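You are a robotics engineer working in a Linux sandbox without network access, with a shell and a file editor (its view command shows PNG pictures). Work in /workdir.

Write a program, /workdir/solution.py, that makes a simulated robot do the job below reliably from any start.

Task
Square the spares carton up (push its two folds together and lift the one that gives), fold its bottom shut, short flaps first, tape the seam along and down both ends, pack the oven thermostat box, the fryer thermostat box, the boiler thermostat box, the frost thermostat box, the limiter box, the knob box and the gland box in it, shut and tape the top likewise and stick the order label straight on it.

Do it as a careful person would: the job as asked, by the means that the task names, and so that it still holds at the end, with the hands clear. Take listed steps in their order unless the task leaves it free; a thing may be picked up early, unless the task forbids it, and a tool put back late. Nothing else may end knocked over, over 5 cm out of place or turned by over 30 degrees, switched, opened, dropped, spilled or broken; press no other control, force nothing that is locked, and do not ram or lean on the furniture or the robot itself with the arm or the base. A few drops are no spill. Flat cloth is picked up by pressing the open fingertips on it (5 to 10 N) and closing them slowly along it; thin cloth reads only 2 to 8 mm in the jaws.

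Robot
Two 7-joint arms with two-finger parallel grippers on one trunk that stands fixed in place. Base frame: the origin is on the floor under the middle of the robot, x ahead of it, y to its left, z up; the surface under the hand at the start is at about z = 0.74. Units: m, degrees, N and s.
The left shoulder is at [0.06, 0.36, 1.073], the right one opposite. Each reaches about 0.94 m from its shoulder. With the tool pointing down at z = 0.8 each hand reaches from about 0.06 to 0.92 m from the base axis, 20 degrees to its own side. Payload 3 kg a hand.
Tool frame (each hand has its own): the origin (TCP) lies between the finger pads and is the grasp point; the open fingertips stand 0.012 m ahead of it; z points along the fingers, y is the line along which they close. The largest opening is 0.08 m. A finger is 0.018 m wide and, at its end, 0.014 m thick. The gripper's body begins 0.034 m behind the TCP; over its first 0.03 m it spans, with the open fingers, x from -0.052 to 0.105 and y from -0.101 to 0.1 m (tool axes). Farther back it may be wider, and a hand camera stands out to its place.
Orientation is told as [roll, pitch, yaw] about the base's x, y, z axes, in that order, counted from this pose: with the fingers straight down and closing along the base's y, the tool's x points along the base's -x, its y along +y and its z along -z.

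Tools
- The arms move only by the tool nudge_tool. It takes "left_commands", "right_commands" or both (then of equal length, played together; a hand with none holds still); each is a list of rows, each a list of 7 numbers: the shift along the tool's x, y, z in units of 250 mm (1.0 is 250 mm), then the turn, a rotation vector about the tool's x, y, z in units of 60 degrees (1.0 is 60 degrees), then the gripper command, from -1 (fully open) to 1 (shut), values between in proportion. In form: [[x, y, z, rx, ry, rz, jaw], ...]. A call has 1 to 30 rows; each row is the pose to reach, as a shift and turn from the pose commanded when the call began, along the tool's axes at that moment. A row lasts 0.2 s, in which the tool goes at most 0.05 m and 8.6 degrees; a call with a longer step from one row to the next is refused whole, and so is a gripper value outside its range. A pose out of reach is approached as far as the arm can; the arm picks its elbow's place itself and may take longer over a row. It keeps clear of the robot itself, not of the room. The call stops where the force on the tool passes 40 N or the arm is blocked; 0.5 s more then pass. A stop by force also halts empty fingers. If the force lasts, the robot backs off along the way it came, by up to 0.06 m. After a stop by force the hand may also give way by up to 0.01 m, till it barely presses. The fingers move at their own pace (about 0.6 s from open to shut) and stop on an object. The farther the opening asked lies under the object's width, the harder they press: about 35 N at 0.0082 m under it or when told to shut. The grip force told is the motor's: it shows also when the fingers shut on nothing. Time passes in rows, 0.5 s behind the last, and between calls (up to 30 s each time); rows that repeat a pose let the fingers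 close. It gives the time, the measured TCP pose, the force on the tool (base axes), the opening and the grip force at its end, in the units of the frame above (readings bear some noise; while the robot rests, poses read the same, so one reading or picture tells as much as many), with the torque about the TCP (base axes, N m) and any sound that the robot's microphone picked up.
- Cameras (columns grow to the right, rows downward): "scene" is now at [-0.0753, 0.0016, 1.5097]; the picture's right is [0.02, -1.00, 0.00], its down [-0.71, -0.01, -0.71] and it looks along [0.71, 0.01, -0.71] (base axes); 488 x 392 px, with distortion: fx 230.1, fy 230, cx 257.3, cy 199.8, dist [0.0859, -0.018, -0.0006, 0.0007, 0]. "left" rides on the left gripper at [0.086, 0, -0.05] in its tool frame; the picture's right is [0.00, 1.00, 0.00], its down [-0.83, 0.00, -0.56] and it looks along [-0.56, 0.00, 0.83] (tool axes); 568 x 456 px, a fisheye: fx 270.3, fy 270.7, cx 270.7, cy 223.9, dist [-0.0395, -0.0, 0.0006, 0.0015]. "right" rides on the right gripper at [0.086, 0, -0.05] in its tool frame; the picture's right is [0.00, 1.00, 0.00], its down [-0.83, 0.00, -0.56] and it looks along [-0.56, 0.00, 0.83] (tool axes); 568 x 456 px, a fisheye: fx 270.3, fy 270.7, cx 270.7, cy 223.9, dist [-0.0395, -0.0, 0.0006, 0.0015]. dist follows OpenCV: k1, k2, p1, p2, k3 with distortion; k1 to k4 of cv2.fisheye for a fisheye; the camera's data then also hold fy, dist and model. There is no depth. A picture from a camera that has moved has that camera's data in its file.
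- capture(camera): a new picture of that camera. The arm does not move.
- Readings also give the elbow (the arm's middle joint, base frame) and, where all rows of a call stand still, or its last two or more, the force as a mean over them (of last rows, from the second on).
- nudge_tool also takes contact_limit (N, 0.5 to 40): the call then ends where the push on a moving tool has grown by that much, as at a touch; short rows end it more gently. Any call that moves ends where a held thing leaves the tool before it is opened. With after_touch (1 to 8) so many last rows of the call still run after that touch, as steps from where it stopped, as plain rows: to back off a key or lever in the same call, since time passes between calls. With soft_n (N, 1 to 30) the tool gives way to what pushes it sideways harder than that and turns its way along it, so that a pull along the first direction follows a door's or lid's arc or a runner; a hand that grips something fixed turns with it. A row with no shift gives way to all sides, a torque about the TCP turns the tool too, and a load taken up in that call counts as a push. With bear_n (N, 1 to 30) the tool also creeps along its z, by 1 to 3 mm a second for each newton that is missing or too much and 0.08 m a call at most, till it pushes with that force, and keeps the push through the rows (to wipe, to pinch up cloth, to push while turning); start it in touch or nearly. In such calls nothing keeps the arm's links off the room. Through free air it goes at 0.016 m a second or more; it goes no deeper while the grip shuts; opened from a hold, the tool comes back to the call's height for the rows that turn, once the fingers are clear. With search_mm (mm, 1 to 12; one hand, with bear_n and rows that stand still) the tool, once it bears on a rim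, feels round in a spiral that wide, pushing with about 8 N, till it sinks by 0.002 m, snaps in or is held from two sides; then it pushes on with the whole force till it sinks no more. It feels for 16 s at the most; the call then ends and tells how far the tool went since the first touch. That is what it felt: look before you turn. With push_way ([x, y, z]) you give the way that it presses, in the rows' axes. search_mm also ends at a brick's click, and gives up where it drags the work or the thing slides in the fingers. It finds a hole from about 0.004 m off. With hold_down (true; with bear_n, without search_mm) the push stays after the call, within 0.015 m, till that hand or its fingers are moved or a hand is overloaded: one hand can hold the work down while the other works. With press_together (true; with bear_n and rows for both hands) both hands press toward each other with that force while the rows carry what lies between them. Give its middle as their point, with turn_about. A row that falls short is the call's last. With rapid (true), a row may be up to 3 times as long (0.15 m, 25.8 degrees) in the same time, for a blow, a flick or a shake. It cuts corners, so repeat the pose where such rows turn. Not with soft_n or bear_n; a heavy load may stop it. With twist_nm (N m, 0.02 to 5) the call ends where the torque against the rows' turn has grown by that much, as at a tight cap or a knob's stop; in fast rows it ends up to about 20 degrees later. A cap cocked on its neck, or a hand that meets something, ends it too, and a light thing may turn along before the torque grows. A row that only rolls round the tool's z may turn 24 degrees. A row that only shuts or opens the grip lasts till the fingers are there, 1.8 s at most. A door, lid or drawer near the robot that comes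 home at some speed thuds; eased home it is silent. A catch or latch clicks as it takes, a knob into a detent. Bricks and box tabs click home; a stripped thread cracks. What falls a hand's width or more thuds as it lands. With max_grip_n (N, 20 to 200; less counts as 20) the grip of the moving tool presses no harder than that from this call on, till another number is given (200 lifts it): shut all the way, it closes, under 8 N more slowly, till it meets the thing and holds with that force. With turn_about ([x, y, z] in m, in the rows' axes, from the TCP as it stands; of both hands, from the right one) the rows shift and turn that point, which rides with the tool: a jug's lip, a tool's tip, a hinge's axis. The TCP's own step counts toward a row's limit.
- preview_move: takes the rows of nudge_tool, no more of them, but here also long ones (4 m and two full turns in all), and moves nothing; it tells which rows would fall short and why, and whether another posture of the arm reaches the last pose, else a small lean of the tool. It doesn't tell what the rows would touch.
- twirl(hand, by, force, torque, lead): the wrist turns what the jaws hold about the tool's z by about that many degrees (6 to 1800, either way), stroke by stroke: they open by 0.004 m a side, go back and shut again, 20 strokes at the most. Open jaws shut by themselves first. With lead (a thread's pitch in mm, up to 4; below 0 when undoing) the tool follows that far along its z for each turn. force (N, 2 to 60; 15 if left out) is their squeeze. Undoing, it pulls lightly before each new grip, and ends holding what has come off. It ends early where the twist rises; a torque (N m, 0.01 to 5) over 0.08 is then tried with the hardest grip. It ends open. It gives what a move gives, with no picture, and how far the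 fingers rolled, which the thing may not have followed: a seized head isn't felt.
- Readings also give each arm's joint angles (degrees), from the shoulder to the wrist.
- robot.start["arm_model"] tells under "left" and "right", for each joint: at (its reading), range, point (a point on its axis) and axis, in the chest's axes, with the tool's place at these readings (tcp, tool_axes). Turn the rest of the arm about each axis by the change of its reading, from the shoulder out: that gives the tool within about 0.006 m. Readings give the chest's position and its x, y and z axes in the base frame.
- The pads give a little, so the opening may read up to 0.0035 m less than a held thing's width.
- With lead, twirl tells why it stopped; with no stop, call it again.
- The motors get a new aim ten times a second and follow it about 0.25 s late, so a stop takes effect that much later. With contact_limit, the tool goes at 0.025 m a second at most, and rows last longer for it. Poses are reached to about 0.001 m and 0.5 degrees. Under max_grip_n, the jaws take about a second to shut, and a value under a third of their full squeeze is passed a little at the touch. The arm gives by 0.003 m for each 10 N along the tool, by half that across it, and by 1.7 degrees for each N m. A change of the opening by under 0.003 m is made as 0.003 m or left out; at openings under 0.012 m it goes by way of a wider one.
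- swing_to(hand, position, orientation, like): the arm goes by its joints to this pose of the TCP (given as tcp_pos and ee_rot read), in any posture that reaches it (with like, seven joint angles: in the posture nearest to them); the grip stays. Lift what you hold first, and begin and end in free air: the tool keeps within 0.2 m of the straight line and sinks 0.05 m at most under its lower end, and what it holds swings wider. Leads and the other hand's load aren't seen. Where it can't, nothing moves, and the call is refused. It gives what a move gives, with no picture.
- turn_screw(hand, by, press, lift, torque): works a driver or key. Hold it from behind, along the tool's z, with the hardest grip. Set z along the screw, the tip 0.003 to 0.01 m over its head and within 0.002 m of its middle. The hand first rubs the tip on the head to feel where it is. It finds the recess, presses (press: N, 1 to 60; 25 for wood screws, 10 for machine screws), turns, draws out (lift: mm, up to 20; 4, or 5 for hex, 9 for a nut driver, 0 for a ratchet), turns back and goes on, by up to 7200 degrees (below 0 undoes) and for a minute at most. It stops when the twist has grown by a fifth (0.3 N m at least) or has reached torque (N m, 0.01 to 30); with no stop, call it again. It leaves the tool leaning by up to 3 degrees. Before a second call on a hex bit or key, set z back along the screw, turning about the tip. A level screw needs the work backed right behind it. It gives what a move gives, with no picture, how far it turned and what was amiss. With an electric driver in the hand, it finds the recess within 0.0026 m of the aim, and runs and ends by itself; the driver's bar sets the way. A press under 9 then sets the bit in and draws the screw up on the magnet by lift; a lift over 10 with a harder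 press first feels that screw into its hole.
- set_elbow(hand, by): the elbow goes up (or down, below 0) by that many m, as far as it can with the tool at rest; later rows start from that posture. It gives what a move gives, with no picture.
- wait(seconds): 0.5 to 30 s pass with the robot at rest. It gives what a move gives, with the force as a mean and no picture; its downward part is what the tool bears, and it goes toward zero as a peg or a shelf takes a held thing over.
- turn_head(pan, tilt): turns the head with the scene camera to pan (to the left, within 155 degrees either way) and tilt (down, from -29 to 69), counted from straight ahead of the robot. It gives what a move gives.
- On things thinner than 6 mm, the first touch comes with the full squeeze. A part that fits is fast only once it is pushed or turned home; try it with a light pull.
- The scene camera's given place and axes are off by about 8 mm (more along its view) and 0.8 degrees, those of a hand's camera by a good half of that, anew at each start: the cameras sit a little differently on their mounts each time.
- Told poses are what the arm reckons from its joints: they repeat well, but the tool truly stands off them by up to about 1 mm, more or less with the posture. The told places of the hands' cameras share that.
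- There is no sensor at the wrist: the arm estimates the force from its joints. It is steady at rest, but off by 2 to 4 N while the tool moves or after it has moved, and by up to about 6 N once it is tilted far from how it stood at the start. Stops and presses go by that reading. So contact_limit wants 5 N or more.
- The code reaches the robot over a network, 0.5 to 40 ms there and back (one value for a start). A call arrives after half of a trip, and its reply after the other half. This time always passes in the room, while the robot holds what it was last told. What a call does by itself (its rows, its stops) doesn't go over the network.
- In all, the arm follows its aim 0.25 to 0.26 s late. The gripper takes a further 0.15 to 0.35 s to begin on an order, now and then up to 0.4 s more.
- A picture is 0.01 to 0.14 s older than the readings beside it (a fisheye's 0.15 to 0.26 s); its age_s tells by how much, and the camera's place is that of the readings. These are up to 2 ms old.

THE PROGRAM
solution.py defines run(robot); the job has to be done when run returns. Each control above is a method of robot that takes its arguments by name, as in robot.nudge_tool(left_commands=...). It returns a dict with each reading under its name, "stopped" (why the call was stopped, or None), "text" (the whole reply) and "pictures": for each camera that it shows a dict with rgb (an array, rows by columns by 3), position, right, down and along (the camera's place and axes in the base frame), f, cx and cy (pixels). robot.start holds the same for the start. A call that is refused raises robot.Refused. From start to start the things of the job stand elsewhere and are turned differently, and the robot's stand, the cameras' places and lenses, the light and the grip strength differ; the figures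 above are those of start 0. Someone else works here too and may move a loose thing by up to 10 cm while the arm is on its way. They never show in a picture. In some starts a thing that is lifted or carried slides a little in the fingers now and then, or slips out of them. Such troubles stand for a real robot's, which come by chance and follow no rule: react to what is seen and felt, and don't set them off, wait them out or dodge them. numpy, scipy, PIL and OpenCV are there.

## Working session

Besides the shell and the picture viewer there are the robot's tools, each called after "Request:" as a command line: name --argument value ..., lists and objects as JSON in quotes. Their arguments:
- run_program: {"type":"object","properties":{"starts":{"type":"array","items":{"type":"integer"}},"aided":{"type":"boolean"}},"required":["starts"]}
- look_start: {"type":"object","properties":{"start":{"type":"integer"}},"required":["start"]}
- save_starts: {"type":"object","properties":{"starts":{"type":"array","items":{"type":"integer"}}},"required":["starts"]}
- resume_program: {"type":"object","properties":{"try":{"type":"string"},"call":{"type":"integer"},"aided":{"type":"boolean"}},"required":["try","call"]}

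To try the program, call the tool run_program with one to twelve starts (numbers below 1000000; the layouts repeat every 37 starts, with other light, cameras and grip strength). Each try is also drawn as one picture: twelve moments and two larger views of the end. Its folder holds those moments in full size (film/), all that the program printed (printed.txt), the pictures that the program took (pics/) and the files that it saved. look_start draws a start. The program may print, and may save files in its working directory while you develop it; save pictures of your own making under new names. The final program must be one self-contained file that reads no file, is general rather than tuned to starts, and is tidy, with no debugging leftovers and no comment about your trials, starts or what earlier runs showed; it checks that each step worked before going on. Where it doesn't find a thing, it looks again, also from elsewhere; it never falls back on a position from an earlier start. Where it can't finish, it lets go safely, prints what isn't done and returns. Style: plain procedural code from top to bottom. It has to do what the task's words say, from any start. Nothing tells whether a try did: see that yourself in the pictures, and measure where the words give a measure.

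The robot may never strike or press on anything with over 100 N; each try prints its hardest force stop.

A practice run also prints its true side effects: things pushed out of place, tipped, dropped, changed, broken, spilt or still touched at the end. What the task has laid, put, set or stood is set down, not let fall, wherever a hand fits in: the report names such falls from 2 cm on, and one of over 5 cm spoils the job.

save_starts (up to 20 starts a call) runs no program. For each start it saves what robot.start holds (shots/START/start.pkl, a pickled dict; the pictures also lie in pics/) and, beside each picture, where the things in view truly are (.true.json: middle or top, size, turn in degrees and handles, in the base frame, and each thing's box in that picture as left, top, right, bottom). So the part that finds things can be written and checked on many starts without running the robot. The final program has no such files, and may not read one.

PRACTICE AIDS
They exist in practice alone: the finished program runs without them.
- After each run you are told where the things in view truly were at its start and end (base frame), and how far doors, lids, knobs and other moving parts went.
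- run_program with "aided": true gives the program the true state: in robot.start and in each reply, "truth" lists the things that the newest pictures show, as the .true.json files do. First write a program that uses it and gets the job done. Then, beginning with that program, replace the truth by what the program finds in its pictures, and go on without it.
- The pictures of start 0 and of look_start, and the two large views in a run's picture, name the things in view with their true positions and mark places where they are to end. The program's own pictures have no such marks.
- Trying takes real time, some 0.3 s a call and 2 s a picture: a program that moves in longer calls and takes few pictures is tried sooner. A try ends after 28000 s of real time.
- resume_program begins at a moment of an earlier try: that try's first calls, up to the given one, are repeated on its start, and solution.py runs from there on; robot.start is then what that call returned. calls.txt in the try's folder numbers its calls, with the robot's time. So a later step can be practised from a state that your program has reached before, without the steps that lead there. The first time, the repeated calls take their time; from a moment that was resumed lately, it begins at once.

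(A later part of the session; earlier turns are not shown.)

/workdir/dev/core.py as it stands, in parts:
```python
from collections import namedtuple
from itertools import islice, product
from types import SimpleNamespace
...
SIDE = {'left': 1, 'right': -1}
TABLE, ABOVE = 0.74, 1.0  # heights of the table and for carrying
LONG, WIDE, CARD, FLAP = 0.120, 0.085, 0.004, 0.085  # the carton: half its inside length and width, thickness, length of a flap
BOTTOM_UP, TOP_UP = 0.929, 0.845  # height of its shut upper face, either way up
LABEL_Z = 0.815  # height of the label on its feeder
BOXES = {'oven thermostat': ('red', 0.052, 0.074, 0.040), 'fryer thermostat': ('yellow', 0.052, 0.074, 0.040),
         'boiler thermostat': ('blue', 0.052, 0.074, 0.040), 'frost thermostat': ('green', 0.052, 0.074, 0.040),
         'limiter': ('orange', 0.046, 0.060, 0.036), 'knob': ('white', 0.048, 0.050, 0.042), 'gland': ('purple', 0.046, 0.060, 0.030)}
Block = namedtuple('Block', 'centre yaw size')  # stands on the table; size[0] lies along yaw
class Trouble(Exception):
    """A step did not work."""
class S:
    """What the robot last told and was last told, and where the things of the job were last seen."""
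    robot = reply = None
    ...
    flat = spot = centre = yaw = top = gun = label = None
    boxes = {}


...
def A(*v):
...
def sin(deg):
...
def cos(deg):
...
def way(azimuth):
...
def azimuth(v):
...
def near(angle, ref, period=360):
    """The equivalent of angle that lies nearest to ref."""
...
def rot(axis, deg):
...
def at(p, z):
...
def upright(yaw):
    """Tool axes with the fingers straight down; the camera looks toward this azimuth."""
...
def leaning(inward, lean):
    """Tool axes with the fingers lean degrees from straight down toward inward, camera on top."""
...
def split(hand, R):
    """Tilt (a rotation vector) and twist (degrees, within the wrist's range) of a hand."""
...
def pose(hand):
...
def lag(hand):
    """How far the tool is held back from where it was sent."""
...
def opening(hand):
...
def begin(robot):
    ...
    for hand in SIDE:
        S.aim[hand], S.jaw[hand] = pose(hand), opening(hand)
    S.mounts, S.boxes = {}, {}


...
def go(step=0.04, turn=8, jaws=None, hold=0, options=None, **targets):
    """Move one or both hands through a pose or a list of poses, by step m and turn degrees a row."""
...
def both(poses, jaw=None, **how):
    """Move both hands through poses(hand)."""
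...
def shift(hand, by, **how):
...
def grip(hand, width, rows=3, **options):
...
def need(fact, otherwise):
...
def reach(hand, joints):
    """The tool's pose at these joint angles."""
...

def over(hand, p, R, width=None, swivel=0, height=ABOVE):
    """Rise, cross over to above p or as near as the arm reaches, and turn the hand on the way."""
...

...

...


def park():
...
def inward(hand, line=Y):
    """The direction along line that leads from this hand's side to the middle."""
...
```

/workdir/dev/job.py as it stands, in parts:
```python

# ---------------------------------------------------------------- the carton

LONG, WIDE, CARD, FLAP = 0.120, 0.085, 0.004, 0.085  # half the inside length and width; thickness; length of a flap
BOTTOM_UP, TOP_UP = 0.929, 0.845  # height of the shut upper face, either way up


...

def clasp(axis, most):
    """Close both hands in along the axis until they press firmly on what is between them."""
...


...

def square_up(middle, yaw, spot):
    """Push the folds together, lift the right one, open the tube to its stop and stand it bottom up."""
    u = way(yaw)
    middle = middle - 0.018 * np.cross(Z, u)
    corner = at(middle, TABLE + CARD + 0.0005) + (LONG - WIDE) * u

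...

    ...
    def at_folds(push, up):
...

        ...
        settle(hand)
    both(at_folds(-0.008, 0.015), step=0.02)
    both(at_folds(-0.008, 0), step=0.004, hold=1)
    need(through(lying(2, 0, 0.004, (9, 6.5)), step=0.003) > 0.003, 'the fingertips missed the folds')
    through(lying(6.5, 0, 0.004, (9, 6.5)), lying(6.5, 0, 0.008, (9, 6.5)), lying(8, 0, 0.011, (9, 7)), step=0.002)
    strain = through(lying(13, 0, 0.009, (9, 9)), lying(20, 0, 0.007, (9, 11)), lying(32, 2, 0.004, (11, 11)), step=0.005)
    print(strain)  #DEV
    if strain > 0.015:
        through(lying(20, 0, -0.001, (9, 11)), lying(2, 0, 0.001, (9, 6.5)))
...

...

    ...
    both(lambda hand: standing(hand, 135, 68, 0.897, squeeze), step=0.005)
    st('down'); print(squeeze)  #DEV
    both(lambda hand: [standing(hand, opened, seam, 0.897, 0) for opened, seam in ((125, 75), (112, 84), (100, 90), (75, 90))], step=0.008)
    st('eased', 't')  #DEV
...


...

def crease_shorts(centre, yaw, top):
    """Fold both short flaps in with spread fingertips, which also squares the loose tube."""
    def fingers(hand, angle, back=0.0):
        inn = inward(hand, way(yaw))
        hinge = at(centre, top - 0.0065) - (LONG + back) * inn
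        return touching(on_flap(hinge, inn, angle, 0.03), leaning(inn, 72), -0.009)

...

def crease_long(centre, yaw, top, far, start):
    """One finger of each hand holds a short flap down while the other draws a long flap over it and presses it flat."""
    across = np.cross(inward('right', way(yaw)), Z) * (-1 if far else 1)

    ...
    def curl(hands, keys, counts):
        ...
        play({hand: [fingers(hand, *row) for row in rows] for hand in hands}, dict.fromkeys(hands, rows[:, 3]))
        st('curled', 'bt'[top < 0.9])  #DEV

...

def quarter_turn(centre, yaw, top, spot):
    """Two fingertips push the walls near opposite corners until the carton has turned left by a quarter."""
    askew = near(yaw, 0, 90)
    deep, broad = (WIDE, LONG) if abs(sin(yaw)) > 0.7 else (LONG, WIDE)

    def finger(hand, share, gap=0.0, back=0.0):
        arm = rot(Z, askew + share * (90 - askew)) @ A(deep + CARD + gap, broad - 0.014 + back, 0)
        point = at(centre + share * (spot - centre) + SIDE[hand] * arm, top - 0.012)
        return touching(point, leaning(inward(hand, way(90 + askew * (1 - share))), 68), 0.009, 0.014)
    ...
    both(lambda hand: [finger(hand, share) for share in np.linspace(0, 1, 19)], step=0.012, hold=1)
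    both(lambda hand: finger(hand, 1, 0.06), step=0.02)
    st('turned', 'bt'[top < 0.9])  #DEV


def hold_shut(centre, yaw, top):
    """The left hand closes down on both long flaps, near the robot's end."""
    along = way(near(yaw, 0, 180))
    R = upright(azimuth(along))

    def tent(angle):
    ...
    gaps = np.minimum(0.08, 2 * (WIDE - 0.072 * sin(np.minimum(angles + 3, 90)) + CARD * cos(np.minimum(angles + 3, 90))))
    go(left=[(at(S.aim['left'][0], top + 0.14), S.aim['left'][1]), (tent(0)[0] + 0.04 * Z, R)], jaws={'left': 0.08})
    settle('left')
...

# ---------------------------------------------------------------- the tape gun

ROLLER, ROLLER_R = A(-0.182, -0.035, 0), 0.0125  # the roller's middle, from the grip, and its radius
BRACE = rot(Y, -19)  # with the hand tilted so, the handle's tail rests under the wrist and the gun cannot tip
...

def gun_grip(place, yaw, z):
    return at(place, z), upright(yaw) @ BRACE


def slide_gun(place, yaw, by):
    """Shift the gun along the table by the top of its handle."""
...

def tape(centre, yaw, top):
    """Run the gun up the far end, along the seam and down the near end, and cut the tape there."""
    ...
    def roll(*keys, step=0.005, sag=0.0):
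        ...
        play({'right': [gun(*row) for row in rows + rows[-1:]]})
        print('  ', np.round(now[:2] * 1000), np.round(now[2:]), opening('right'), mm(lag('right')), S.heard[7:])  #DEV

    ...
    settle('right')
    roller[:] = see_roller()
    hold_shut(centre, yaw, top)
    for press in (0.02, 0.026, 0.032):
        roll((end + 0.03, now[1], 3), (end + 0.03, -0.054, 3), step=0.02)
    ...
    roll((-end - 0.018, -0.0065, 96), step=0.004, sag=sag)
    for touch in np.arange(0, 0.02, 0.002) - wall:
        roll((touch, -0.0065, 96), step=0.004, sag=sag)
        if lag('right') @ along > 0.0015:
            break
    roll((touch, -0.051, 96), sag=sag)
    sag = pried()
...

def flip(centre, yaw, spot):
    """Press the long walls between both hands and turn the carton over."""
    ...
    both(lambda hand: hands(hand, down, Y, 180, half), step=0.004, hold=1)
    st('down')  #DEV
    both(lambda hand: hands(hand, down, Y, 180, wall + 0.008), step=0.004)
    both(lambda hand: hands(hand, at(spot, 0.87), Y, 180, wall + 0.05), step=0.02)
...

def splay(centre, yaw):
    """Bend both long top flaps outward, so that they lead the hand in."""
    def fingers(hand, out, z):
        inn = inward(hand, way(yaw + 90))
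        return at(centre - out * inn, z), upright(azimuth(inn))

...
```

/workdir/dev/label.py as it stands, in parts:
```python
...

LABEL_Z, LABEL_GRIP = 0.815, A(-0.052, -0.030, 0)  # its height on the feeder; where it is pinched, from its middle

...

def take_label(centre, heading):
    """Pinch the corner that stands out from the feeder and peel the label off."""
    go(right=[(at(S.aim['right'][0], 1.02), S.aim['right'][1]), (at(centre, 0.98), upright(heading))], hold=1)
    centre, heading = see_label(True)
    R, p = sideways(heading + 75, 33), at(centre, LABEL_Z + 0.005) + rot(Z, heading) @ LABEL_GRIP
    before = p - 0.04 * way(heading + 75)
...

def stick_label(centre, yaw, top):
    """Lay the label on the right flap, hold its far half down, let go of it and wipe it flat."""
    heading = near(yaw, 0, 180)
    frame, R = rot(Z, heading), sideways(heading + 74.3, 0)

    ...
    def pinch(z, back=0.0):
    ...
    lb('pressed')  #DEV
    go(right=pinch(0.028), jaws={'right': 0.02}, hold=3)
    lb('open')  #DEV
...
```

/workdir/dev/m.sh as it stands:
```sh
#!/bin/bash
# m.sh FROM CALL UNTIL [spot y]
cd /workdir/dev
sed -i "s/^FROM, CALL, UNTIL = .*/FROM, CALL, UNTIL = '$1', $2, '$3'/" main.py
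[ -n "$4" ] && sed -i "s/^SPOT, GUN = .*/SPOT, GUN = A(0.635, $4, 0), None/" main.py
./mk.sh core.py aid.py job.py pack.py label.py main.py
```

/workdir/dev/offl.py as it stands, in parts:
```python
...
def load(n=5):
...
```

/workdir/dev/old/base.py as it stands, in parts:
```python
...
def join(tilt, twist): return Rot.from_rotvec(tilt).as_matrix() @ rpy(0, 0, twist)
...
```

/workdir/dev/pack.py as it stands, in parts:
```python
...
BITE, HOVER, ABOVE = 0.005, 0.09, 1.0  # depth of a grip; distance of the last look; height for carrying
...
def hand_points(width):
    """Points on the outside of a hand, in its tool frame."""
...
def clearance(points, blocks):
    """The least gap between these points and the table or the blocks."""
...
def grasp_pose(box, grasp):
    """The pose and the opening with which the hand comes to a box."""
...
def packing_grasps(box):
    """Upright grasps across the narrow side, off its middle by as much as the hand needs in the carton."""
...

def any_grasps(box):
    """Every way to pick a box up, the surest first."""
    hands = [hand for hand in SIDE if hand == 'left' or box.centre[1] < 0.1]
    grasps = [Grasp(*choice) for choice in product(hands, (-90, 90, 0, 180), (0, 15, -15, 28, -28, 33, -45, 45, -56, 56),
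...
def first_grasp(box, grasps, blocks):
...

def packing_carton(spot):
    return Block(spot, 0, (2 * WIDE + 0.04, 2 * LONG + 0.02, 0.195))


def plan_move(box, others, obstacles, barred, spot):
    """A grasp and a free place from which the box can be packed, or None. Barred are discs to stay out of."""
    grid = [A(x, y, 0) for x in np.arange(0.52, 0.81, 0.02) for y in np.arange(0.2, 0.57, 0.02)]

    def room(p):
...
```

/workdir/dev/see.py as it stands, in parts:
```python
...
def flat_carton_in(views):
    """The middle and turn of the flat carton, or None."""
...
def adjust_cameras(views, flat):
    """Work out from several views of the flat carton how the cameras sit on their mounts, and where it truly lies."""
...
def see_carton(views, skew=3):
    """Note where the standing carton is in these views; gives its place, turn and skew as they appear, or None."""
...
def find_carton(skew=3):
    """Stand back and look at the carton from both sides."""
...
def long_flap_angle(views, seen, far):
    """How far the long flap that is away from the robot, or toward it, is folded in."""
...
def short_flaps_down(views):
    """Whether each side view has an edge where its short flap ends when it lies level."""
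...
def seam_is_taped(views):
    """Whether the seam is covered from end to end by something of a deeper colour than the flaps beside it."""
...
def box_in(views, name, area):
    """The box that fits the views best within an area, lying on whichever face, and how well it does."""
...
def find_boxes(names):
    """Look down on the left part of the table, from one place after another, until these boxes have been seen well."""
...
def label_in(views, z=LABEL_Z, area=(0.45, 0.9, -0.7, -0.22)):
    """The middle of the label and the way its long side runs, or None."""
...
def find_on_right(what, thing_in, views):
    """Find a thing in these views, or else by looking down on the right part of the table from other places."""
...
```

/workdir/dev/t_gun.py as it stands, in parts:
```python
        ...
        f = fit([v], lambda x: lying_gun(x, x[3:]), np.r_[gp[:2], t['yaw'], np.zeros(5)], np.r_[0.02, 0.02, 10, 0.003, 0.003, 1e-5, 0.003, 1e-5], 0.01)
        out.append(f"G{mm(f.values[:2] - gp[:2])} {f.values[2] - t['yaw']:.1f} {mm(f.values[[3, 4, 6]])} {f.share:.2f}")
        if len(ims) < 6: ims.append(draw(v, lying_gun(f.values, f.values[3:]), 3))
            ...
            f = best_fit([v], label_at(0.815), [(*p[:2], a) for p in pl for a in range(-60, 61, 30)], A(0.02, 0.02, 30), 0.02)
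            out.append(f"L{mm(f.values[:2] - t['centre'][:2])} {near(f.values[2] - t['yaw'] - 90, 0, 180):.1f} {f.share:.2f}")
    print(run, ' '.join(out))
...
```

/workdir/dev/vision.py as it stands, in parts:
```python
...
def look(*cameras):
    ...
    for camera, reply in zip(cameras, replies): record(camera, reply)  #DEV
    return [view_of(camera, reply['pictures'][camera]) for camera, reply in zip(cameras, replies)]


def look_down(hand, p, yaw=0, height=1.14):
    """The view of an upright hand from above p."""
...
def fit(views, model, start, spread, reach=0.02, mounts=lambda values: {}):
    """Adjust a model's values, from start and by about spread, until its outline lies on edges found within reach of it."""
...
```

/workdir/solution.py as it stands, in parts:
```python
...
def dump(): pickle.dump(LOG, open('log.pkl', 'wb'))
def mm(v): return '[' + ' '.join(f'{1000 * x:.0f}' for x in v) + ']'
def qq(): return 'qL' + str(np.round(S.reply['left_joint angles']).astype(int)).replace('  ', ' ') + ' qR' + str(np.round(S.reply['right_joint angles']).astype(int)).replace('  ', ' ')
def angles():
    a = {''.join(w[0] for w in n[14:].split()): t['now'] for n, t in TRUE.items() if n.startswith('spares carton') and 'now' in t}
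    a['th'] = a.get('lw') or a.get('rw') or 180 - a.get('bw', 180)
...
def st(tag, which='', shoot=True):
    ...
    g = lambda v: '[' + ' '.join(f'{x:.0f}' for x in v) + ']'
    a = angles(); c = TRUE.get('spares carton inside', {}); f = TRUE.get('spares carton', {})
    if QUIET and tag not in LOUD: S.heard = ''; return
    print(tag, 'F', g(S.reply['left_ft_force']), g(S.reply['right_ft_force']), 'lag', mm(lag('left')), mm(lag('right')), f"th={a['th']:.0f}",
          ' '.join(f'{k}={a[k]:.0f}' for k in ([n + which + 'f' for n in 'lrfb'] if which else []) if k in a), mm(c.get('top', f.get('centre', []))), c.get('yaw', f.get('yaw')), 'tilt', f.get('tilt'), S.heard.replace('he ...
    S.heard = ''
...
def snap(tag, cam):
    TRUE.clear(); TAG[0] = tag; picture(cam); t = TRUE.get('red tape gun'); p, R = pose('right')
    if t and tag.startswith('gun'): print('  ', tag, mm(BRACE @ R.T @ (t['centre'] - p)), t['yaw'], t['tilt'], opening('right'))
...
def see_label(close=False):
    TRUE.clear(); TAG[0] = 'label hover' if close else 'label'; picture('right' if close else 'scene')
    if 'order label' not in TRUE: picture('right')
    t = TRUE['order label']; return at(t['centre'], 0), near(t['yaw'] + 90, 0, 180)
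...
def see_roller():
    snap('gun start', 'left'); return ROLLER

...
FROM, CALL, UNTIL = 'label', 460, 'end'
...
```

```bash
cd /workdir/dev; python3 - <<'E'
s=open('job.py').read()
s=s[s.index("def clasp(axis"):]
s="\n\n# ---------------------------------------------------------------- the carton\n\n"+s
def rep(a,b,n=1):
    global s
    assert s.count(a)>=1,a
    s=s.replace(a,b) if n==0 else s.replace(a,b,n)
rep('''def square_up(middle, yaw, spot):
    """Push the folds together, lift the right one, open the tube to its stop and stand it bottom up."""
    u = way(yaw)
    middle = middle - 0.018 * np.cross(Z, u)
''','''def square_up():
    """Push the folds together, lift the right one, open the tube to its stop and stand it bottom up."""
    yaw, spot, u = S.flat[2], S.spot, way(S.flat[2])
    middle = at(S.flat, 0) - 0.018 * np.cross(Z, u)
''')
rep('''    both(at_folds(-0.008, 0.015), step=0.02)
    both(at_folds(-0.008, 0), step=0.004, hold=1)
''','''    both(at_folds(-0.015, 0.07), step=0.02, hold=1)
    seen = fit(look('left', 'right'), flat_carton, S.flat, A(0.01, 0.01, 3), 0.01)
    print('   folds', round(seen.share, 2), mm(seen.values[:2] - S.flat[:2]), round(seen.values[2] - yaw, 1))  #DEV
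    need(seen.share > 0.5 and np.linalg.norm(seen.values[:2] - S.flat[:2]) < 0.006, 'the carton is not where it was')
    both(at_folds(-0.008, 0.015), step=0.02)
    both(at_folds(-0.008, 0), step=0.004, hold=1)
''')
rep("    print(strain)  #DEV\n","    print('   strain', round(strain, 4))  #DEV\n")
rep("    st('down'); print(squeeze)  #DEV\n","    st('down')  #DEV\n")
rep('''def crease_shorts(centre, yaw, top):''','''def crease_shorts():''')
rep('''        inn = inward(hand, way(yaw))
        hinge = at(centre, top - 0.0065) - (LONG + back) * inn''','''        inn = inward(hand, way(S.yaw))
        hinge = at(S.centre, S.top - 0.0065) - (LONG + back) * inn''')
rep("def crease_long(centre, yaw, top, far, start):","def crease_long(far, start):")
rep("    across = np.cross(inward('right', way(yaw)), Z)","    across = np.cross(inward('right', way(S.yaw)), Z)")
rep('''        inn = inward(hand, way(yaw))
        R = rot(np.cross(Z, across), roll) @ leaning(inn, 72)
        hinge = at(centre, top - 0.0065 + up)''','''        inn = inward(hand, way(S.yaw))
        R = rot(np.cross(Z, across), roll) @ leaning(inn, 72)
        hinge = at(S.centre, S.top - 0.0065 + up)''')
rep("'bt'[top < 0.9]","'bt'[S.top < 0.9]",0)
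rep('''def quarter_turn(centre, yaw, top, spot):''','''def quarter_turn():''')
rep('''    askew = near(yaw, 0, 90)
    deep, broad = (WIDE, LONG) if abs(sin(yaw)) > 0.7''','''    askew = near(S.yaw, 0, 90)
    deep, broad = (WIDE, LONG) if abs(sin(S.yaw)) > 0.7''')
rep("at(centre + share * (spot - centre) + SIDE[hand] * arm, top - 0.012)","at(S.centre + share * (S.spot - S.centre) + SIDE[hand] * arm, S.top - 0.012)")
rep('''    both(lambda hand: finger(hand, 1, 0.06), step=0.02)
''','''    both(lambda hand: finger(hand, 1, 0.06), step=0.02)
    S.centre, S.yaw = S.spot, S.yaw - askew + 90
''')
rep('''def hold_shut(centre, yaw, top):
    """The left hand closes down on both long flaps, near the robot's end."""
    along = way(near(yaw, 0, 180))
''','''def hold_shut():
    """The left hand closes down on both long flaps, near the robot's end."""
    centre, top, along = S.centre, S.top, way(near(S.yaw, 0, 180))
''')
rep('''(at(S.aim['left'][0], top + 0.14), S.aim['left'][1]), (tent(0)[0] + 0.04 * Z, R)]''','''(at(S.aim['left'][0], max(S.aim['left'][0][2], top + 0.14)), S.aim['left'][1]), (tent(0)[0] + 0.04 * Z, R)]''')
rep("    st('tent', 'bt'[S.top < 0.9])  #DEV\n","    st('tent', 'bt'[S.top < 0.9])  #DEV\n    need(lag('left')[2] > -0.008, 'the flaps did not go down')\n")
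gun=s[s.index("# ---------------------------------------------------------------- the tape gun"):s.index("def flip(")]
s=s.replace(gun,'')
old=s[s.index("def flip("):s.index("def splay(")]
new='''def palm(hand, middle, across, turned, half):
    """The pose of open fingertips against a side wall; turned by 180 degrees the camera is on top."""
    inn, dip = inward(hand, across), -12 * cos(turned)
    return middle - (half + 0.012 * cos(dip) + 0.009 * abs(sin(dip))) * inn, rot(across, turned - 180) @ leaning(inn, 90 - dip)


def take_between(z, turned):
    """Press the side walls between both hands at this height; gives the direction across them and half their distance."""
    line, wall = way(near(S.yaw, 90, 90)), (LONG if abs(sin(S.yaw)) > 0.7 else WIDE) + CARD
    both(lambda hand: [palm(hand, at(S.centre, 1.0), line, angle, wall + 0.14) for angle in (180, (180 + turned) / 2, turned)], jaw=0.07)
    both(lambda hand: [palm(hand, at(S.centre, z + up), line, turned, wall + gap) for up, gap in ((0.1, 0.012 + turned / 4000), (0, 0.012))], step=0.02)
    both(lambda hand: palm(hand, at(S.centre, z), line, turned, wall - 0.002), step=0.004, hold=1)
    need(clasp(line, 0.012), 'the carton was not between the hands')
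    return line, (S.aim['left'][0] - S.aim['right'][0]) @ line / 2 - 0.012 * cos(12) - 0.009 * sin(12) - 0.002


def release_at_spot(z, half):
    both(lambda hand: palm(hand, at(S.spot, z), Y, 180, half + 0.016), step=0.004)
    both(lambda hand: palm(hand, at(S.spot, z + 0.06), Y, 180, half + 0.06), step=0.02)
    S.centre, S.yaw = S.spot, 90 * round(S.yaw / 90)


def slide_back():
    """Slide the carton between both hands to the working spot and set it straight."""
    z = S.top - 0.034
    _, half = take_between(z, 180)
    both(lambda hand: palm(hand, at(S.spot, z), Y, 180, half + 0.002), step=0.008, turn=3, hold=1)
    release_at_spot(z, half)


def flip():
    """Lift the carton by its long walls and turn it over."""
    line, half = take_between(0.86, 0)
    st('clasp')  #DEV
    both(lambda hand: [palm(hand, at(p, z), across, 0, half) for p, z, across in ((S.centre, 0.86, line), (S.centre, 0.96, line), (S.spot, 0.96, Y))], step=0.012)
    both(lambda hand: [palm(hand, at(S.spot, 0.96), Y, turned, half) for turned in range(5, 181, 5)], step=0.012, hold=1)
    st('over')  #DEV
    both(lambda hand: palm(hand, at(S.spot, 0.826), Y, 180, half), step=0.012)
    both(lambda hand: palm(hand, at(S.spot, 0.811), Y, 180, half), step=0.004, hold=1)
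    S.top = TOP_UP
    release_at_spot(0.811, half)
    st('flipped', 't')  #DEV


'''
s=s.replace(old,new)
rep("def splay(centre, yaw):","def splay():")
rep('''        inn = inward(hand, way(yaw + 90))
        return at(centre - out * inn, z)''','''        inn = inward(hand, way(S.yaw + 90))
        return at(S.centre - out * inn, z)''')
s=s.rstrip('\n')+'''


def bring_to(seam):
    """Have the carton stand on the working spot with its seam along this azimuth; gives the last look at it."""
    for _ in range(5):
        views, seen = find_carton()
        askew = abs(near(S.yaw - seam, 0, 180))
        if abs(near(S.yaw, 0, 90)) > (20 if askew > 45 else 6) or np.linalg.norm(S.centre - S.spot) > (0.05 if askew > 45 else 0.025):
            slide_back()
        elif askew > 45:
            quarter_turn()
        else:
            return views, seen
    raise Trouble('the carton does not stay on the working spot')
'''
open('job.py','w').write(s)

s="\n\n"+gun.rstrip('\n')+"\n"
old=s[s.index("def slide_gun("):s.index("def tape(")]
new='''def slide_gun(by):
    """Shift the gun along the table by the top of its handle."""
    place, yaw = S.gun
    go(right=(at(place, 0.83), upright(yaw)), jaws={'right': 0.05}, step=0.02)
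    go(right=(at(place, 0.787), upright(yaw)), step=0.01, hold=1, options={'contact_limit': 12})
    grip('right', 0, max_grip_n=200)
    need(0.015 < opening('right') < 0.026, 'the tape gun was not in the jaws')
    shift('right', by, step=0.006, hold=1)
    grip('right', 0.06)
    shift('right', 0.04 * Z)
    S.gun, S.slid = (place + by, yaw), S.slid + by


def take_gun():
    """Pick the gun up, after sliding it aside if the palm would meet the label feeder."""
    place, yaw = S.gun
    place, yaw = S.gun = find_on_right('tape gun', gun_in, look_down('right', place + 0.04 * way(yaw), yaw, 0.97))
    feeder, leftward = Block(S.label[0] + 0.026 * way(S.label[1]), S.label[1], (0.118, 0.12, 0.076)), way(yaw + 90)
    p, R = gun_grip(0.769)
    aside = next((d for d in np.arange(0, 0.06, 0.01) if clearance(hand_points(0.06) @ R.T + p + d * leftward, [feeder]) > 0.006), 0.06)
    print('   aside', aside)  #DEV
    over('right', at(place, 0), upright(yaw), 0.06, height=0.95)
    if aside:
        slide_gun(aside * leftward)
    go(right=gun_grip(0.815))
    go(right=gun_grip(0.769), step=0.012, hold=1, options={'contact_limit': 12})
    grip('right', 0, 4, max_grip_n=200)
    need(holds_gun(), 'the tape gun was not in the jaws')
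    snap('gun gripped', 'scene'); print('   force', S.reply['right_finger_force'])  #DEV
    go(right=gun_grip(0.95), step=0.02)
    need(holds_gun(), 'the tape gun slipped out')


def holds_gun():
    return S.jaw['right'] == 0 and 0.017 < opening('right') < 0.034


def put_gun_back():
    """Lay the gun down where it was found."""
    p, R = S.aim['right']
    high = max(p[2], S.top + 0.21)
    go(right=[(at(p, high), R), (A(max(p[0], 0.52), S.centre[1] - 0.2, high), R), gun_grip(1.0), gun_grip(0.8)])
    snap('gun back', 'scene')  #DEV
    p, R = gun_grip(0.7695)
    go(right=(p - 0.002 * way(S.gun[1]), R), step=0.005, hold=1)
    grip('right', 0.06)
    shift('right', 0.06 * Z)
    if S.slid.any():
        slide_gun(-S.slid)
    shift('right', 0.12 * Z)


'''
s=s.replace(old,new)
rep('''def gun_grip(place, yaw, z):
    return at(place, z), upright(yaw) @ BRACE''','''def gun_grip(z):
    return at(S.gun[0], z), upright(S.gun[1]) @ BRACE''')
rep("def tape(centre, yaw, top):","def tape():")
rep("    along = way(near(yaw, 0, 180))\n","    centre, top, along = S.centre, S.top, way(near(S.yaw, 0, 180))\n")
rep('''    roller[:] = see_roller()
    hold_shut(centre, yaw, top)
''','''    go(left=(at(centre + 0.08 * along + 0.3 * leftward, top + 0.17), leaning(-leftward, 88)), hold=1)
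    roller[:] = see_roller(look('left'))
    hold_shut()
''')
rep('''    for touch in np.arange(0, 0.02, 0.002) - wall:
        roll((touch, -0.0065, 96), step=0.004, sag=sag)
        if lag('right') @ along > 0.0015:
            break
''','''    free = lag('right')
    for touch in np.arange(-0.001, 0.02, 0.0015) - wall:
        roll((touch, -0.0065, 96), step=0.004, sag=sag)
        if (lag('right') - free) @ along > 0.0006:
            break
''')
rep("opening('right'), mm(lag('right')), S.heard[7:])","opening('right'), np.round(1000 * lag('right'), 1), S.heard[7:])")
open('gun.py','w').write(s)

s=open('pack.py').read()
old=s[s.index("BOXES = {"):s.index("Grasp = ")]
s=s.replace(old,"BITE, HOVER = 0.005, 0.09  # depth of a grip; distance of the last look\n")
rep('''def any_grasps(box):
    """Every way to pick a box up, the surest first."""
    hands = [hand for hand in SIDE if hand == 'left' or box.centre[1] < 0.1]''','''def any_grasps(box):
    """Every way to pick a box up, the surest first."""
    hands = [hand for hand in SIDE if hand == 'left' or (box.centre[1] < 0.1 and S.top is None)]''')
rep('''def packing_carton(spot):
    return Block(spot, 0, (2 * WIDE + 0.04, 2 * LONG + 0.02, 0.195))''','''def packing_carton():
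    return Block(S.centre if S.top else S.spot, 0, (2 * WIDE + 0.04, 2 * LONG + 0.02, 0.195))


def beside(name):
    return [box for other, box in S.boxes.items() if other != name]''')
rep("def plan_move(box, others, obstacles, barred, spot):","def plan_move(name, obstacles, barred):")
rep("    grid = [A(x, y, 0)","    box, others = S.boxes[name], beside(name)\n    grid = [A(x, y, 0)")
rep("packing_carton(spot)","packing_carton()",0)
s=s[:s.index("def over(hand")]+'''def holds_box(hand):
    return S.jaw[hand] == 0 and opening(hand) > 0.024


def pick(name, grasp):
    """Come up to a box, look once more and take it; False if it lies otherwise than was thought."""
    hand, box = grasp.hand, S.boxes[name]
    p, R, width = grasp_pose(box, grasp)
    over(hand, p - HOVER * R[:, 2], R, width)
    go(**{hand: (p - HOVER * R[:, 2], R)}, step=0.03, hold=1)
    share, seen = box_in(look(hand), name, np.repeat(box.centre[:2], 2) + A(-0.13, 0.13, -0.13, 0.13))
    chk_box(name, share, seen, 0.002)  #DEV
    need(share > 0.5, f'the {name} box is not where it was')
    seen = S.boxes[name] = seen._replace(yaw=near(seen.yaw, box.yaw, 90 if seen.size[1] - seen.size[0] < 0.003 else 180))
    if np.linalg.norm(seen.centre - box.centre) > 0.01 or abs(seen.yaw - box.yaw) > 10 or not np.allclose(seen.size, box.size, atol=0.003):
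        return False
    p, R, width = grasp_pose(seen, grasp)
    go(**{hand: (p - 0.03 * R[:, 2], R)}, step=0.015)
    go(**{hand: (p, R)}, step=0.006, hold=1, options={'contact_limit': 10})
    grip(hand, 0, 2, max_grip_n=20)
    print('   gripped', name, opening(hand), S.reply['clock'])  #DEV
    need(-0.009 < opening(hand) - box.size[0 if grasp.turn % 180 else 1] < 0.016, f'the {name} box is not in the jaws')
    shift(hand, 0.06 * Z, step=0.015)
    return True


def lower(hand, most):
    """Go down until what is held touches."""
    with suppress(Trouble):
        shift(hand, -most * Z, step=0.002, options={'contact_limit': 8})


def set_down(name, grasp, place):
    """Put the held box on the table."""
    hand, (p, R, width) = grasp.hand, grasp_pose(place, grasp._replace(skew=0))
    over(hand, p, R)
    go(**{hand: (p + 0.016 * Z, R)}, step=0.02)
    lower(hand, 0.018)
    st('placed')  #DEV
    grip(hand, width, max_grip_n=200)
    shift(hand, 0.06 * Z, step=0.015)
    S.boxes[name] = place


def stow(name, grasp, row, tilt, floor):
    """Set the held box down in one row of the carton; a tilted hand reaches farther toward the left end."""
    need(see_carton(look('right', 'scene')) is not None, 'the carton is not where it was')
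    along = way(near(S.yaw, 90, 180))
    across = row * np.cross(along, Z)
    R = rot(np.cross(along, Z), tilt) @ upright(azimuth(across))
    width, _, height = S.boxes[name].size
    middle, end = (0.033, 0.047) if tilt else (0, -0.017)

    def inside(s, z):
        return at(S.centre + 0.028 * across + s * along, z), R

    low = floor + width / 2 * sin(tilt) + (height - BITE) * cos(tilt)
    over('left', *inside(middle, ABOVE), swivel=40)
    held()  #DEV
    try:
        go(left=[inside(middle, ABOVE), inside(middle, low + 0.06), inside(end, low + 0.014)], step=0.02)
    except Trouble:
        if holds_box('left') and pose('left')[0][2] > low + 0.03:
            raise
    lower('left', S.aim['left'][0][2] - low + 0.003)
    st('set'); print('   set', opening('left'), round(pose('left')[0][2] - low, 4), bool(S.reply['stopped']))  #DEV
    grip('left', width + 0.01, max_grip_n=200)
    del S.boxes[name]
    shift('left', -0.012 * R[:, 2], step=0.004, jaws={'left': width + (0.024 if tilt else 0.01)})
    shift('left', -0.018 * R[:, 2], step=0.006)
    go(left=[inside(middle, low + 0.06), inside(middle, ABOVE)], step=0.03)
    show_boxes()  #DEV


def transfer(name, grasp, put, *where):
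    """Pick a box up and put it somewhere. After a mishap it is put back if it is still held, and else looked for."""
    hand = grasp.hand
    if hand == 'right':
        park()
    try:
        if pick(name, grasp):
            put(name, grasp, *where)
    except Trouble as trouble:
        print(f'The {name} box: {trouble}')
        if holds_box(hand):
            go(**{hand: (at(S.aim[hand][0], ABOVE), S.aim[hand][1])}, step=0.02)
            set_down(name, grasp, S.boxes[name])
        elif S.top and clearance(at(pose(hand)[0], 0.9)[None], [packing_carton()]) < -0.025:
            S.boxes.pop(name, None)
        else:
            grip(hand, 0.08 if S.jaw[hand] == 0 else S.jaw[hand], max_grip_n=200)
            if hand == 'right':
                park()
            find_boxes([name])
    if hand == 'right':
        park()


def clear_away():
    """Move the boxes that are in the way of the carton or out of an upright hand's reach."""
    middle, yaw = at(S.flat, 0), S.flat[2]
    obstacles, barred = [Block(middle, yaw, (0.41, 0.275, 0.016))], [(S.spot, 0.265), (middle - 0.205 * way(yaw), 0.09)]

    def in_the_way(box):
        return any(np.linalg.norm(box.centre - q) < r - 0.02 for q, r in barred)

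    for _ in range(5):
        for name in sorted(S.boxes, key=lambda name: np.linalg.norm(S.boxes[name].centre - S.spot)):
            box = S.boxes[name]
            if in_the_way(box) or not first_grasp(box, packing_grasps(box), [packing_carton()]):
                plan = plan_move(name, obstacles, barred)
                print('   move', name, plan and (tuple(plan[0]), mm(plan[1].centre), plan[1].yaw))  #DEV
                if plan:
                    transfer(name, plan[0], set_down, plan[1])


def pack(name, row, tilt, floor):
    """Put one box into the carton, if need be by way of another place; gives its height as it lies there."""
    for _ in range(8):
        box = S.boxes[name]
        grasp = first_grasp(box, packing_grasps(box), beside(name) + [packing_carton()])
        if grasp:
            transfer(name, grasp, stow, row, tilt, floor)
        else:
            plan = plan_move(name, [packing_carton()], [(S.centre, 0.265)])
            need(plan, f'the {name} box cannot be reached')
            print('   move', name, tuple(plan[0]))  #DEV
            transfer(name, plan[0], set_down, plan[1])
        if name not in S.boxes:
            return box.size[2]
    raise Trouble(f'the {name} box could not be picked up')
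'''
open('pack.py','w').write(s)

s=open('label.py').read()
rep("LABEL_Z, LABEL_GRIP = 0.815, A(-0.052, -0.030, 0)  # its height on the feeder; where it is pinched, from its middle","LABEL_GRIP = A(-0.052, -0.030, 0)  # where it is pinched, from its middle")
rep("def take_label(centre, heading):","def take_label():")
rep('''    go(right=[(at(S.aim['right'][0], 1.02), S.aim['right'][1]), (at(centre, 0.98), upright(heading))], hold=1)
    centre, heading = see_label(True)
''','''    centre, heading = S.label = find_on_right('label', label_in, look_down('right', *S.label, 0.98))
''')
rep('''def stick_label(centre, yaw, top):
    """Lay the label on the right flap, hold its far half down, let go of it and wipe it flat."""
    heading = near(yaw, 0, 180)
''','''def stick_label():
    """Lay the label on the right flap, hold its far half down, let go of it and press it on all over."""
    centre, top, heading = S.centre, S.top, near(S.yaw, 0, 180)
''')
rep("go(right=pinch(0.028), jaws={'right': 0.02}, hold=3)","go(right=pinch(0.028), jaws={'right': 0.02}, hold=3)")
open('label.py','w').write(s)

s=open('core.py').read()
rep("from itertools import","from contextlib import suppress\nfrom itertools import")
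rep("    boxes = {}\n","    boxes, piles, slid = {}, [], np.zeros(3)\n")
rep("    S.mounts, S.boxes = {}, {}\n","    S.mounts, S.boxes, S.piles, S.slid, S.top = {}, {}, [], np.zeros(3), None\n")
open('core.py','w').write(s)
E
cat > steps.py <<'E'


# ---------------------------------------------------------------- the job, step by step

def find_flat_carton():
    park()
    flat = flat_carton_in(look('scene'))
    for hand in SIDE:
        if flat is None:
            flat = flat_carton_in(look_down(hand, A(0.6, 0.08 * SIDE[hand], 0)))
            park()
    need(flat is not None, 'the flat carton is not to be seen')
    return flat


def look_over():
    """Find everything, true the cameras up on the flat carton and choose the working spot."""
    flat = find_flat_carton()
    views = look('scene')
    for hand, side in SIDE.items():
        for x, y, turn, height in ((-0.05, 0.05, 0, 1.05), (0.03, 0.1, -90, 0.95), (0.04, 0.03, -180, 1.05), (-0.02, 0.27, 0, 1.12)):
            views += look_down(hand, at(flat, 0) + A(x, side * y, 0), side * turn, height)
        park()
    S.flat = adjust_cameras(views, flat)
    chk_flat()  #DEV
    S.gun, S.label = find_on_right('tape gun', gun_in, views[-1:]), find_on_right('label', label_in, views[-1:])
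    S.spot = A(0.635, max(-0.01, S.gun[0][1] + 0.31), 0)


def square_carton():
    if S.top is None:
        seen = find_flat_carton()
        if np.linalg.norm(seen[:2] - S.flat[:2]) > 0.004 or abs(seen[2] - S.flat[2]) > 1.5:
            S.flat = fit(look_down('left', at(seen, 0) - 0.05 * X, 0, 1.05), flat_carton, seen, A(0.02, 0.02, 5)).values
            chk_flat()  #DEV
        find_boxes(list(BOXES))
        clear_away()
        park()
        square_up()
        S.centre, S.yaw, S.top = S.spot, 90, BOTTOM_UP
    _, seen = find_carton(skew=15)
    need(abs(seen[3]) < 25 and abs(near(S.yaw, 90, 180) - 90) < 20, 'the carton is not square')


def fold_flaps():
    """Short flaps first; each long flap is then creased over them, and keeps them down."""
    if S.top == BOTTOM_UP and not short_flaps_down(find_carton(skew=15)[0]):
        crease_shorts()
    for _ in range(6):
        views, seen = bring_to(90)
        down = short_flaps_down(views)
        angles = [long_flap_angle(views, seen, far) for far in (False, True)]
        chk_flaps(angles)  #DEV
        if min(angles) > 30 and down:
            return
        need(down or max(angles) < 25, 'a short flap is not under the long ones')
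        crease_long(angles[0] > 30, 70 if down else 40 if S.top == BOTTOM_UP and not _ else 0)
    raise Trouble('the flaps do not stay folded')


def tape_seam():
    bring_to(0)
    attempt(take_gun)
    try:
        tape()
    finally:
        if holds_gun():
            put_gun_back()
    need(seam_is_taped(find_carton()[0]), 'the seam is not covered')


def turn_over():
    if S.top == BOTTOM_UP:
        bring_to(0)
        flip()
    bring_to(0)
    splay()


def pack_boxes():
    """The four thermostats go on the floor in two rows, each small box on a pile that leaves it room."""
    bring_to(90)
    find_boxes(list(S.boxes))
    slots, floor = [(1, 30), (-1, 30), (1, 0), (-1, 0)], TABLE + 2 * CARD
    for name in [name for name in BOXES if name in S.boxes]:
        if len(S.piles) < 4:
            S.piles.append(pack(name, *slots[len(S.piles)], floor))
        else:
            slot = min((0, 3, 2, 1), key=lambda slot: max(0.09, S.piles[slot] + S.boxes[name].size[2]))
            S.piles[slot] += pack(name, *slots[slot], floor + S.piles[slot])


def put_label_on():
    bring_to(0)
    take_label()
    stick_label()
    find_carton()
    area = np.repeat(S.centre[:2], 2) + A(-0.1, 0.1, -0.1, 0.1)
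    label = label_in(look_down('left', S.centre - 0.04 * X, 0, 1.05), S.top, area)
    park()
    need(label, 'the label is not on the carton')
    askew = near(label[1] - S.yaw, 0, 180)
    print(f'The label lies {askew:.1f} degrees off the seam.')


def withdraw():
    """Take both hands away from whatever they touch, and open them."""
    for hand in SIDE:
        with suppress(Trouble):
            if S.jaw[hand] == 0 and opening(hand) > 0.01:
                grip(hand, 0.08, max_grip_n=200)
            shift(hand, -0.03 * S.aim[hand][1][:, 2], step=0.01)
            go(**{hand: (at(S.aim[hand][0], max(S.aim[hand][0][2], ABOVE)), S.aim[hand][1])}, step=0.02)


def attempt(step, tries=3):
    """Run a step; when it fails, withdraw and begin it again."""
    for left in reversed(range(tries)):
        try:
            return step()
        except (Trouble, S.robot.Refused) as trouble:
            print(f'{step.__name__}: {trouble}')
            dev_trouble(trouble)  #DEV
            withdraw()
            need(left, str(trouble))


STEPS = (('find the things', look_over), ('square the carton up', square_carton), ('fold the bottom shut', fold_flaps),
         ('tape the bottom', tape_seam), ('turn the carton over', turn_over), ('pack the boxes', pack_boxes),
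         ('fold the top shut', fold_flaps), ('tape the top', tape_seam), ('stick the label on', put_label_on))


def run(robot):
    begin(robot)
    for index, (_, step) in enumerate(STEPS):
        if not dev_stage(index): continue  #DEV
        try:
            attempt(step)
        except Trouble:
            print('Not done: ' + '; '.join(what for what, _ in STEPS[index:]) + '.')
            return
    print('The carton is packed, taped and labelled.')
E
cat > aid.py <<'E'


import pickle, traceback
OUT = open('log.txt', 'w')
_print = print
def print(*a):
    _print(*a, file=OUT, flush=True)
    if a and not str(a[0]).startswith((' ', '=')): _print(*a)
LOG, TRUE, TAG, QUIET, LOUD = [], {}, [""], True, ("end", "taped", "flipped", "done", "turned")
def aided(): return 'truth' in S.robot.start
def record(camera, reply):
    import sys
    t = reply.get('truth') or []
    if isinstance(t, dict): t = t.get('things', t)
    if getattr(S, 'stamp', None) != round(S.reply['clock'], 1): TRUE.clear(); S.stamp = round(S.reply['clock'], 1)
    TRUE.update({x['name']: x for x in t}); f = sys._getframe(2)
    while f.f_code.co_name in ('look', 'look_down', '<listcomp>'): f = f.f_back
    LOG.append({'cam': camera, 'tag': TAG[0] or f.f_code.co_name, 'pic': reply['pictures'][camera], 'truth': t, 'pose': {h: pose(h) for h in SIDE}, 'open': {h: opening(h) for h in SIDE}, 'state': state(), 'call': S.robot.n}); TAG[0] = ''
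def picture(camera, tag): TAG[0] = tag; record(camera, S.robot.capture(camera=camera))
def dump(): pickle.dump(LOG, open('log.pkl', 'wb'))
def mm(v): return '[' + ' '.join(f'{1000 * x:.0f}' for x in v) + ']'
def qq(): return 'qL' + str(np.round(S.reply['left_joint angles']).astype(int)).replace('  ', ' ') + ' qR' + str(np.round(S.reply['right_joint angles']).astype(int)).replace('  ', ' ')
def angles():
    a = {''.join(w[0] for w in n[14:].split()): t['now'] for n, t in TRUE.items() if n.startswith('spares carton') and 'now' in t}
    a['th'] = a.get('lw') or a.get('rw') or 180 - a.get('bw', 180)
    return a
def st(tag, which=''):
    if QUIET and tag not in LOUD: return
    TRUE.clear(); picture('scene', tag)
    g = lambda v: '[' + ' '.join(f'{x:.0f}' for x in v) + ']'
    a = angles(); c = TRUE.get('spares carton inside', {}); f = TRUE.get('spares carton', {})
    print('  ', tag, 'F', g(S.reply['left_ft_force']), g(S.reply['right_ft_force']), 'lag', mm(lag('left')), mm(lag('right')), f"th={a['th']:.0f}",
          ' '.join(f'{k}={a[k]:.0f}' for k in ([n + which + 'f' for n in 'lrfb'] if which else []) if k in a), mm(c.get('top', f.get('centre', []))), c.get('yaw', f.get('yaw')))
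def true_carton():
    th = angles()['th'] or 90
    if 'spares carton inside' in TRUE:
        c = TRUE['spares carton inside']; up = 1 if c['top'][2] > 0.85 else -1; u = way(c['yaw']); n = up * np.cross(Z, u)
        return at(A(*c['top']) - 0.085 * n + 0.085 * (cos(th) * u + sin(th) * n), 0), c['yaw'], th
    c = TRUE['spares carton']; up = 1 if c['centre'][2] > 0.84 else -1; u = way(c['yaw']); n = up * np.cross(Z, u)
    return at(A(*c['centre']) + 0.002 * n + 0.085 * (cos(th) * u + sin(th) * n), 0), c['yaw'], th
def chk_carton(f):
    out = f'   carton {mm(S.centre[:2] - S.spot[:2])} {near(S.yaw, 45, 180):.1f} sk{f.values[3]:.0f} {f.share:.2f}'
    if 'spares carton inside' in TRUE or 'spares carton' in TRUE:
        c, yaw, th = true_carton(); out += f' err {mm(S.centre[:2] - c[:2])} {near(S.yaw - yaw, 0, 180):.1f}'
    print(out)
def chk_flat():
    c = TRUE.get('spares carton inside'); out = f'   flat {mm(S.flat[:2])} {S.flat[2]:.1f}'
    if c: u = way(c['yaw']); out += f" err {mm(S.flat[:2] - (A(*c['top']) + 0.045 * np.cross(Z, u) + 0.085 * u)[:2])} {S.flat[2] - c['yaw']:.1f}"
    print(out)
def chk_flaps(an):
    a = angles(); print('   flaps', np.round(an), {k: round(v) for k, v in a.items() if k[1:] == 'bt'[S.top < 0.9] + 'f'})
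def chk_box(name, share, b, tol):
    t = TRUE.get(name + ' box')
    if b is None: print('   BOX', name, 'none'); return
    d, a = (b.centre[:2] - t['centre'][:2], near(b.yaw - t['yaw'], 0, 90 if name == 'knob' else 180)) if t else (np.zeros(2), 0)
    if share < 0.7 or np.abs(d).max() > tol or abs(a) > 3 or b.size != BOXES[name][1:]: print('   BOX', name, f'{share:.2f}', mm(b.centre[:2]), 'err', mm(d), f'{a:.0f}', b.size != BOXES[name][1:], t and t['tilt'], len(LOG) - 1)
def chk_gun(f):
    t = TRUE.get('red tape gun'); print('   gun', mm(f.values[:2]), f'{f.values[2]:.1f} {f.share:.2f}', t and ('err ' + mm(f.values[:2] - (A(*t['centre']) + rot(Z, t['yaw']) @ A(-0.042, -0.017, 0))[:2]) + f" {f.values[2] - t['yaw']:.1f}"))
def chk_label(f):
    t = TRUE.get('order label'); print('   label', mm(f.values[:2]), f'{f.values[2]:.1f} {f.share:.2f}', t and ('err ' + mm(f.values[:2] - t['centre'][:2]) + f" {near(f.values[2] - t['yaw'] - 90, 0, 180):.1f}"))
def snap(tag, cam):
    if not aided(): return
    TRUE.clear(); picture(cam, tag); gun_truth(tag)
def gun_truth(tag):
    t = TRUE.get('red tape gun'); p, R = pose('right')
    if t and tag.startswith('gun'): print('  ', tag, mm(BRACE @ R.T @ (t['centre'] - p)), t['yaw'], t['tilt'], opening('right'))
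def show_boxes():
    if len(S.boxes) in (0, 3):
        TRUE.clear(); picture('left', 'inside')
        print('  ', ' '.join(f"{k[:3]}{mm(t['centre'] - S.centre)}{near(t['yaw'], 90, 180):.0f}/{t['tilt']}" for k, t in TRUE.items() if k.endswith(' box') and np.linalg.norm(at(t['centre'], 0) - S.centre) < 0.14))
def held(): pass
def lb(tag): pass
def see_roller(views):
    gun_truth('gun start'); return ROLLER
class Count:
    def __init__(s, robot, n): s.r, s.n = robot, n
    def __getattr__(s, k):
        v = getattr(s.r, k)
        if k in ('start', 'Refused'): return v
        def f(**a):
            out = v(**a); s.n += 1; return out
        return f
KEYS = ('mounts', 'flat', 'spot', 'centre', 'yaw', 'top', 'gun', 'label', 'boxes', 'piles', 'slid')
def state():
    import copy
    d = {k: copy.deepcopy(getattr(S, k)) for k in KEYS}; d['boxes'] = {k: tuple(b) for k, b in d['boxes'].items()}; return d
STAGES = {}
def dev_stage(index):
    if index == FROM and STATE:
        for k, v in pickle.loads(STATE).items(): setattr(S, k, v)
        S.boxes = {k: Block(*b) for k, b in S.boxes.items()}
    if FROM <= index <= UNTIL:
        print('==', index, STEPS[index][0], 'call', S.robot.n, 't', round(S.reply['clock'])); STAGES[index] = S.robot.n, pickle.dumps(state()); pickle.dump(STAGES, open('stages.pkl', 'wb'))
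    return FROM <= index < UNTIL
def dev_trouble(e):
    print('   TROUBLE call', S.robot.n, 't', round(S.reply['clock']), [f'{f.name}:{f.lineno}' for f in traceback.extract_tb(e.__traceback__)][1:-2], qq()); picture('scene', 'trouble')
    S.troubles = getattr(S, 'troubles', 0) + 1
    if S.troubles > PATIENCE: raise SystemExit
E
cat > main.py <<'E'


_run = run
def run(robot):
    try: _run(Count(robot, CALL))
    except SystemExit: pass
    finally: dump()
E
cat > m.py <<'E'
#!/usr/bin/env python3
# m.py [RUN FROM [UNTIL [PATIENCE]]] : dev build, resuming at a stage of an earlier run ('-' = from the start)
import sys, pickle, glob
a = sys.argv[1:] + [None] * 4; FROM, UNTIL, PAT = int(a[1] or 0), int(a[2] or 9), int(a[3] or 4); CALL, STATE = 0, None
if a[0] and a[0] != '-':
    CALL, STATE = pickle.load(open(sorted(glob.glob(f'/workdir/runs/{a[0]}*/stages.pkl'), key=len)[0], 'rb'))[FROM]; print('call', CALL)
src = ''.join(open('/workdir/dev/' + f + '.py').read() for f in 'core aid vision see job pack gun label steps main'.split())
open('/workdir/solution.py', 'w').write(src + f'FROM, UNTIL, PATIENCE, CALL, STATE = {FROM}, {UNTIL}, {PAT}, {CALL}, {STATE!r}\n')
compile(src, 'solution', 'exec')
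E
chmod +x m.py; rm m.sh; ./m.py - 0 9 2; python3 -m pyflakes ../solution.py 2>&1 | head; wc -l ../solution.py
```

```text
python3.13: No module named pyflakes
1517 ../solution.py
```

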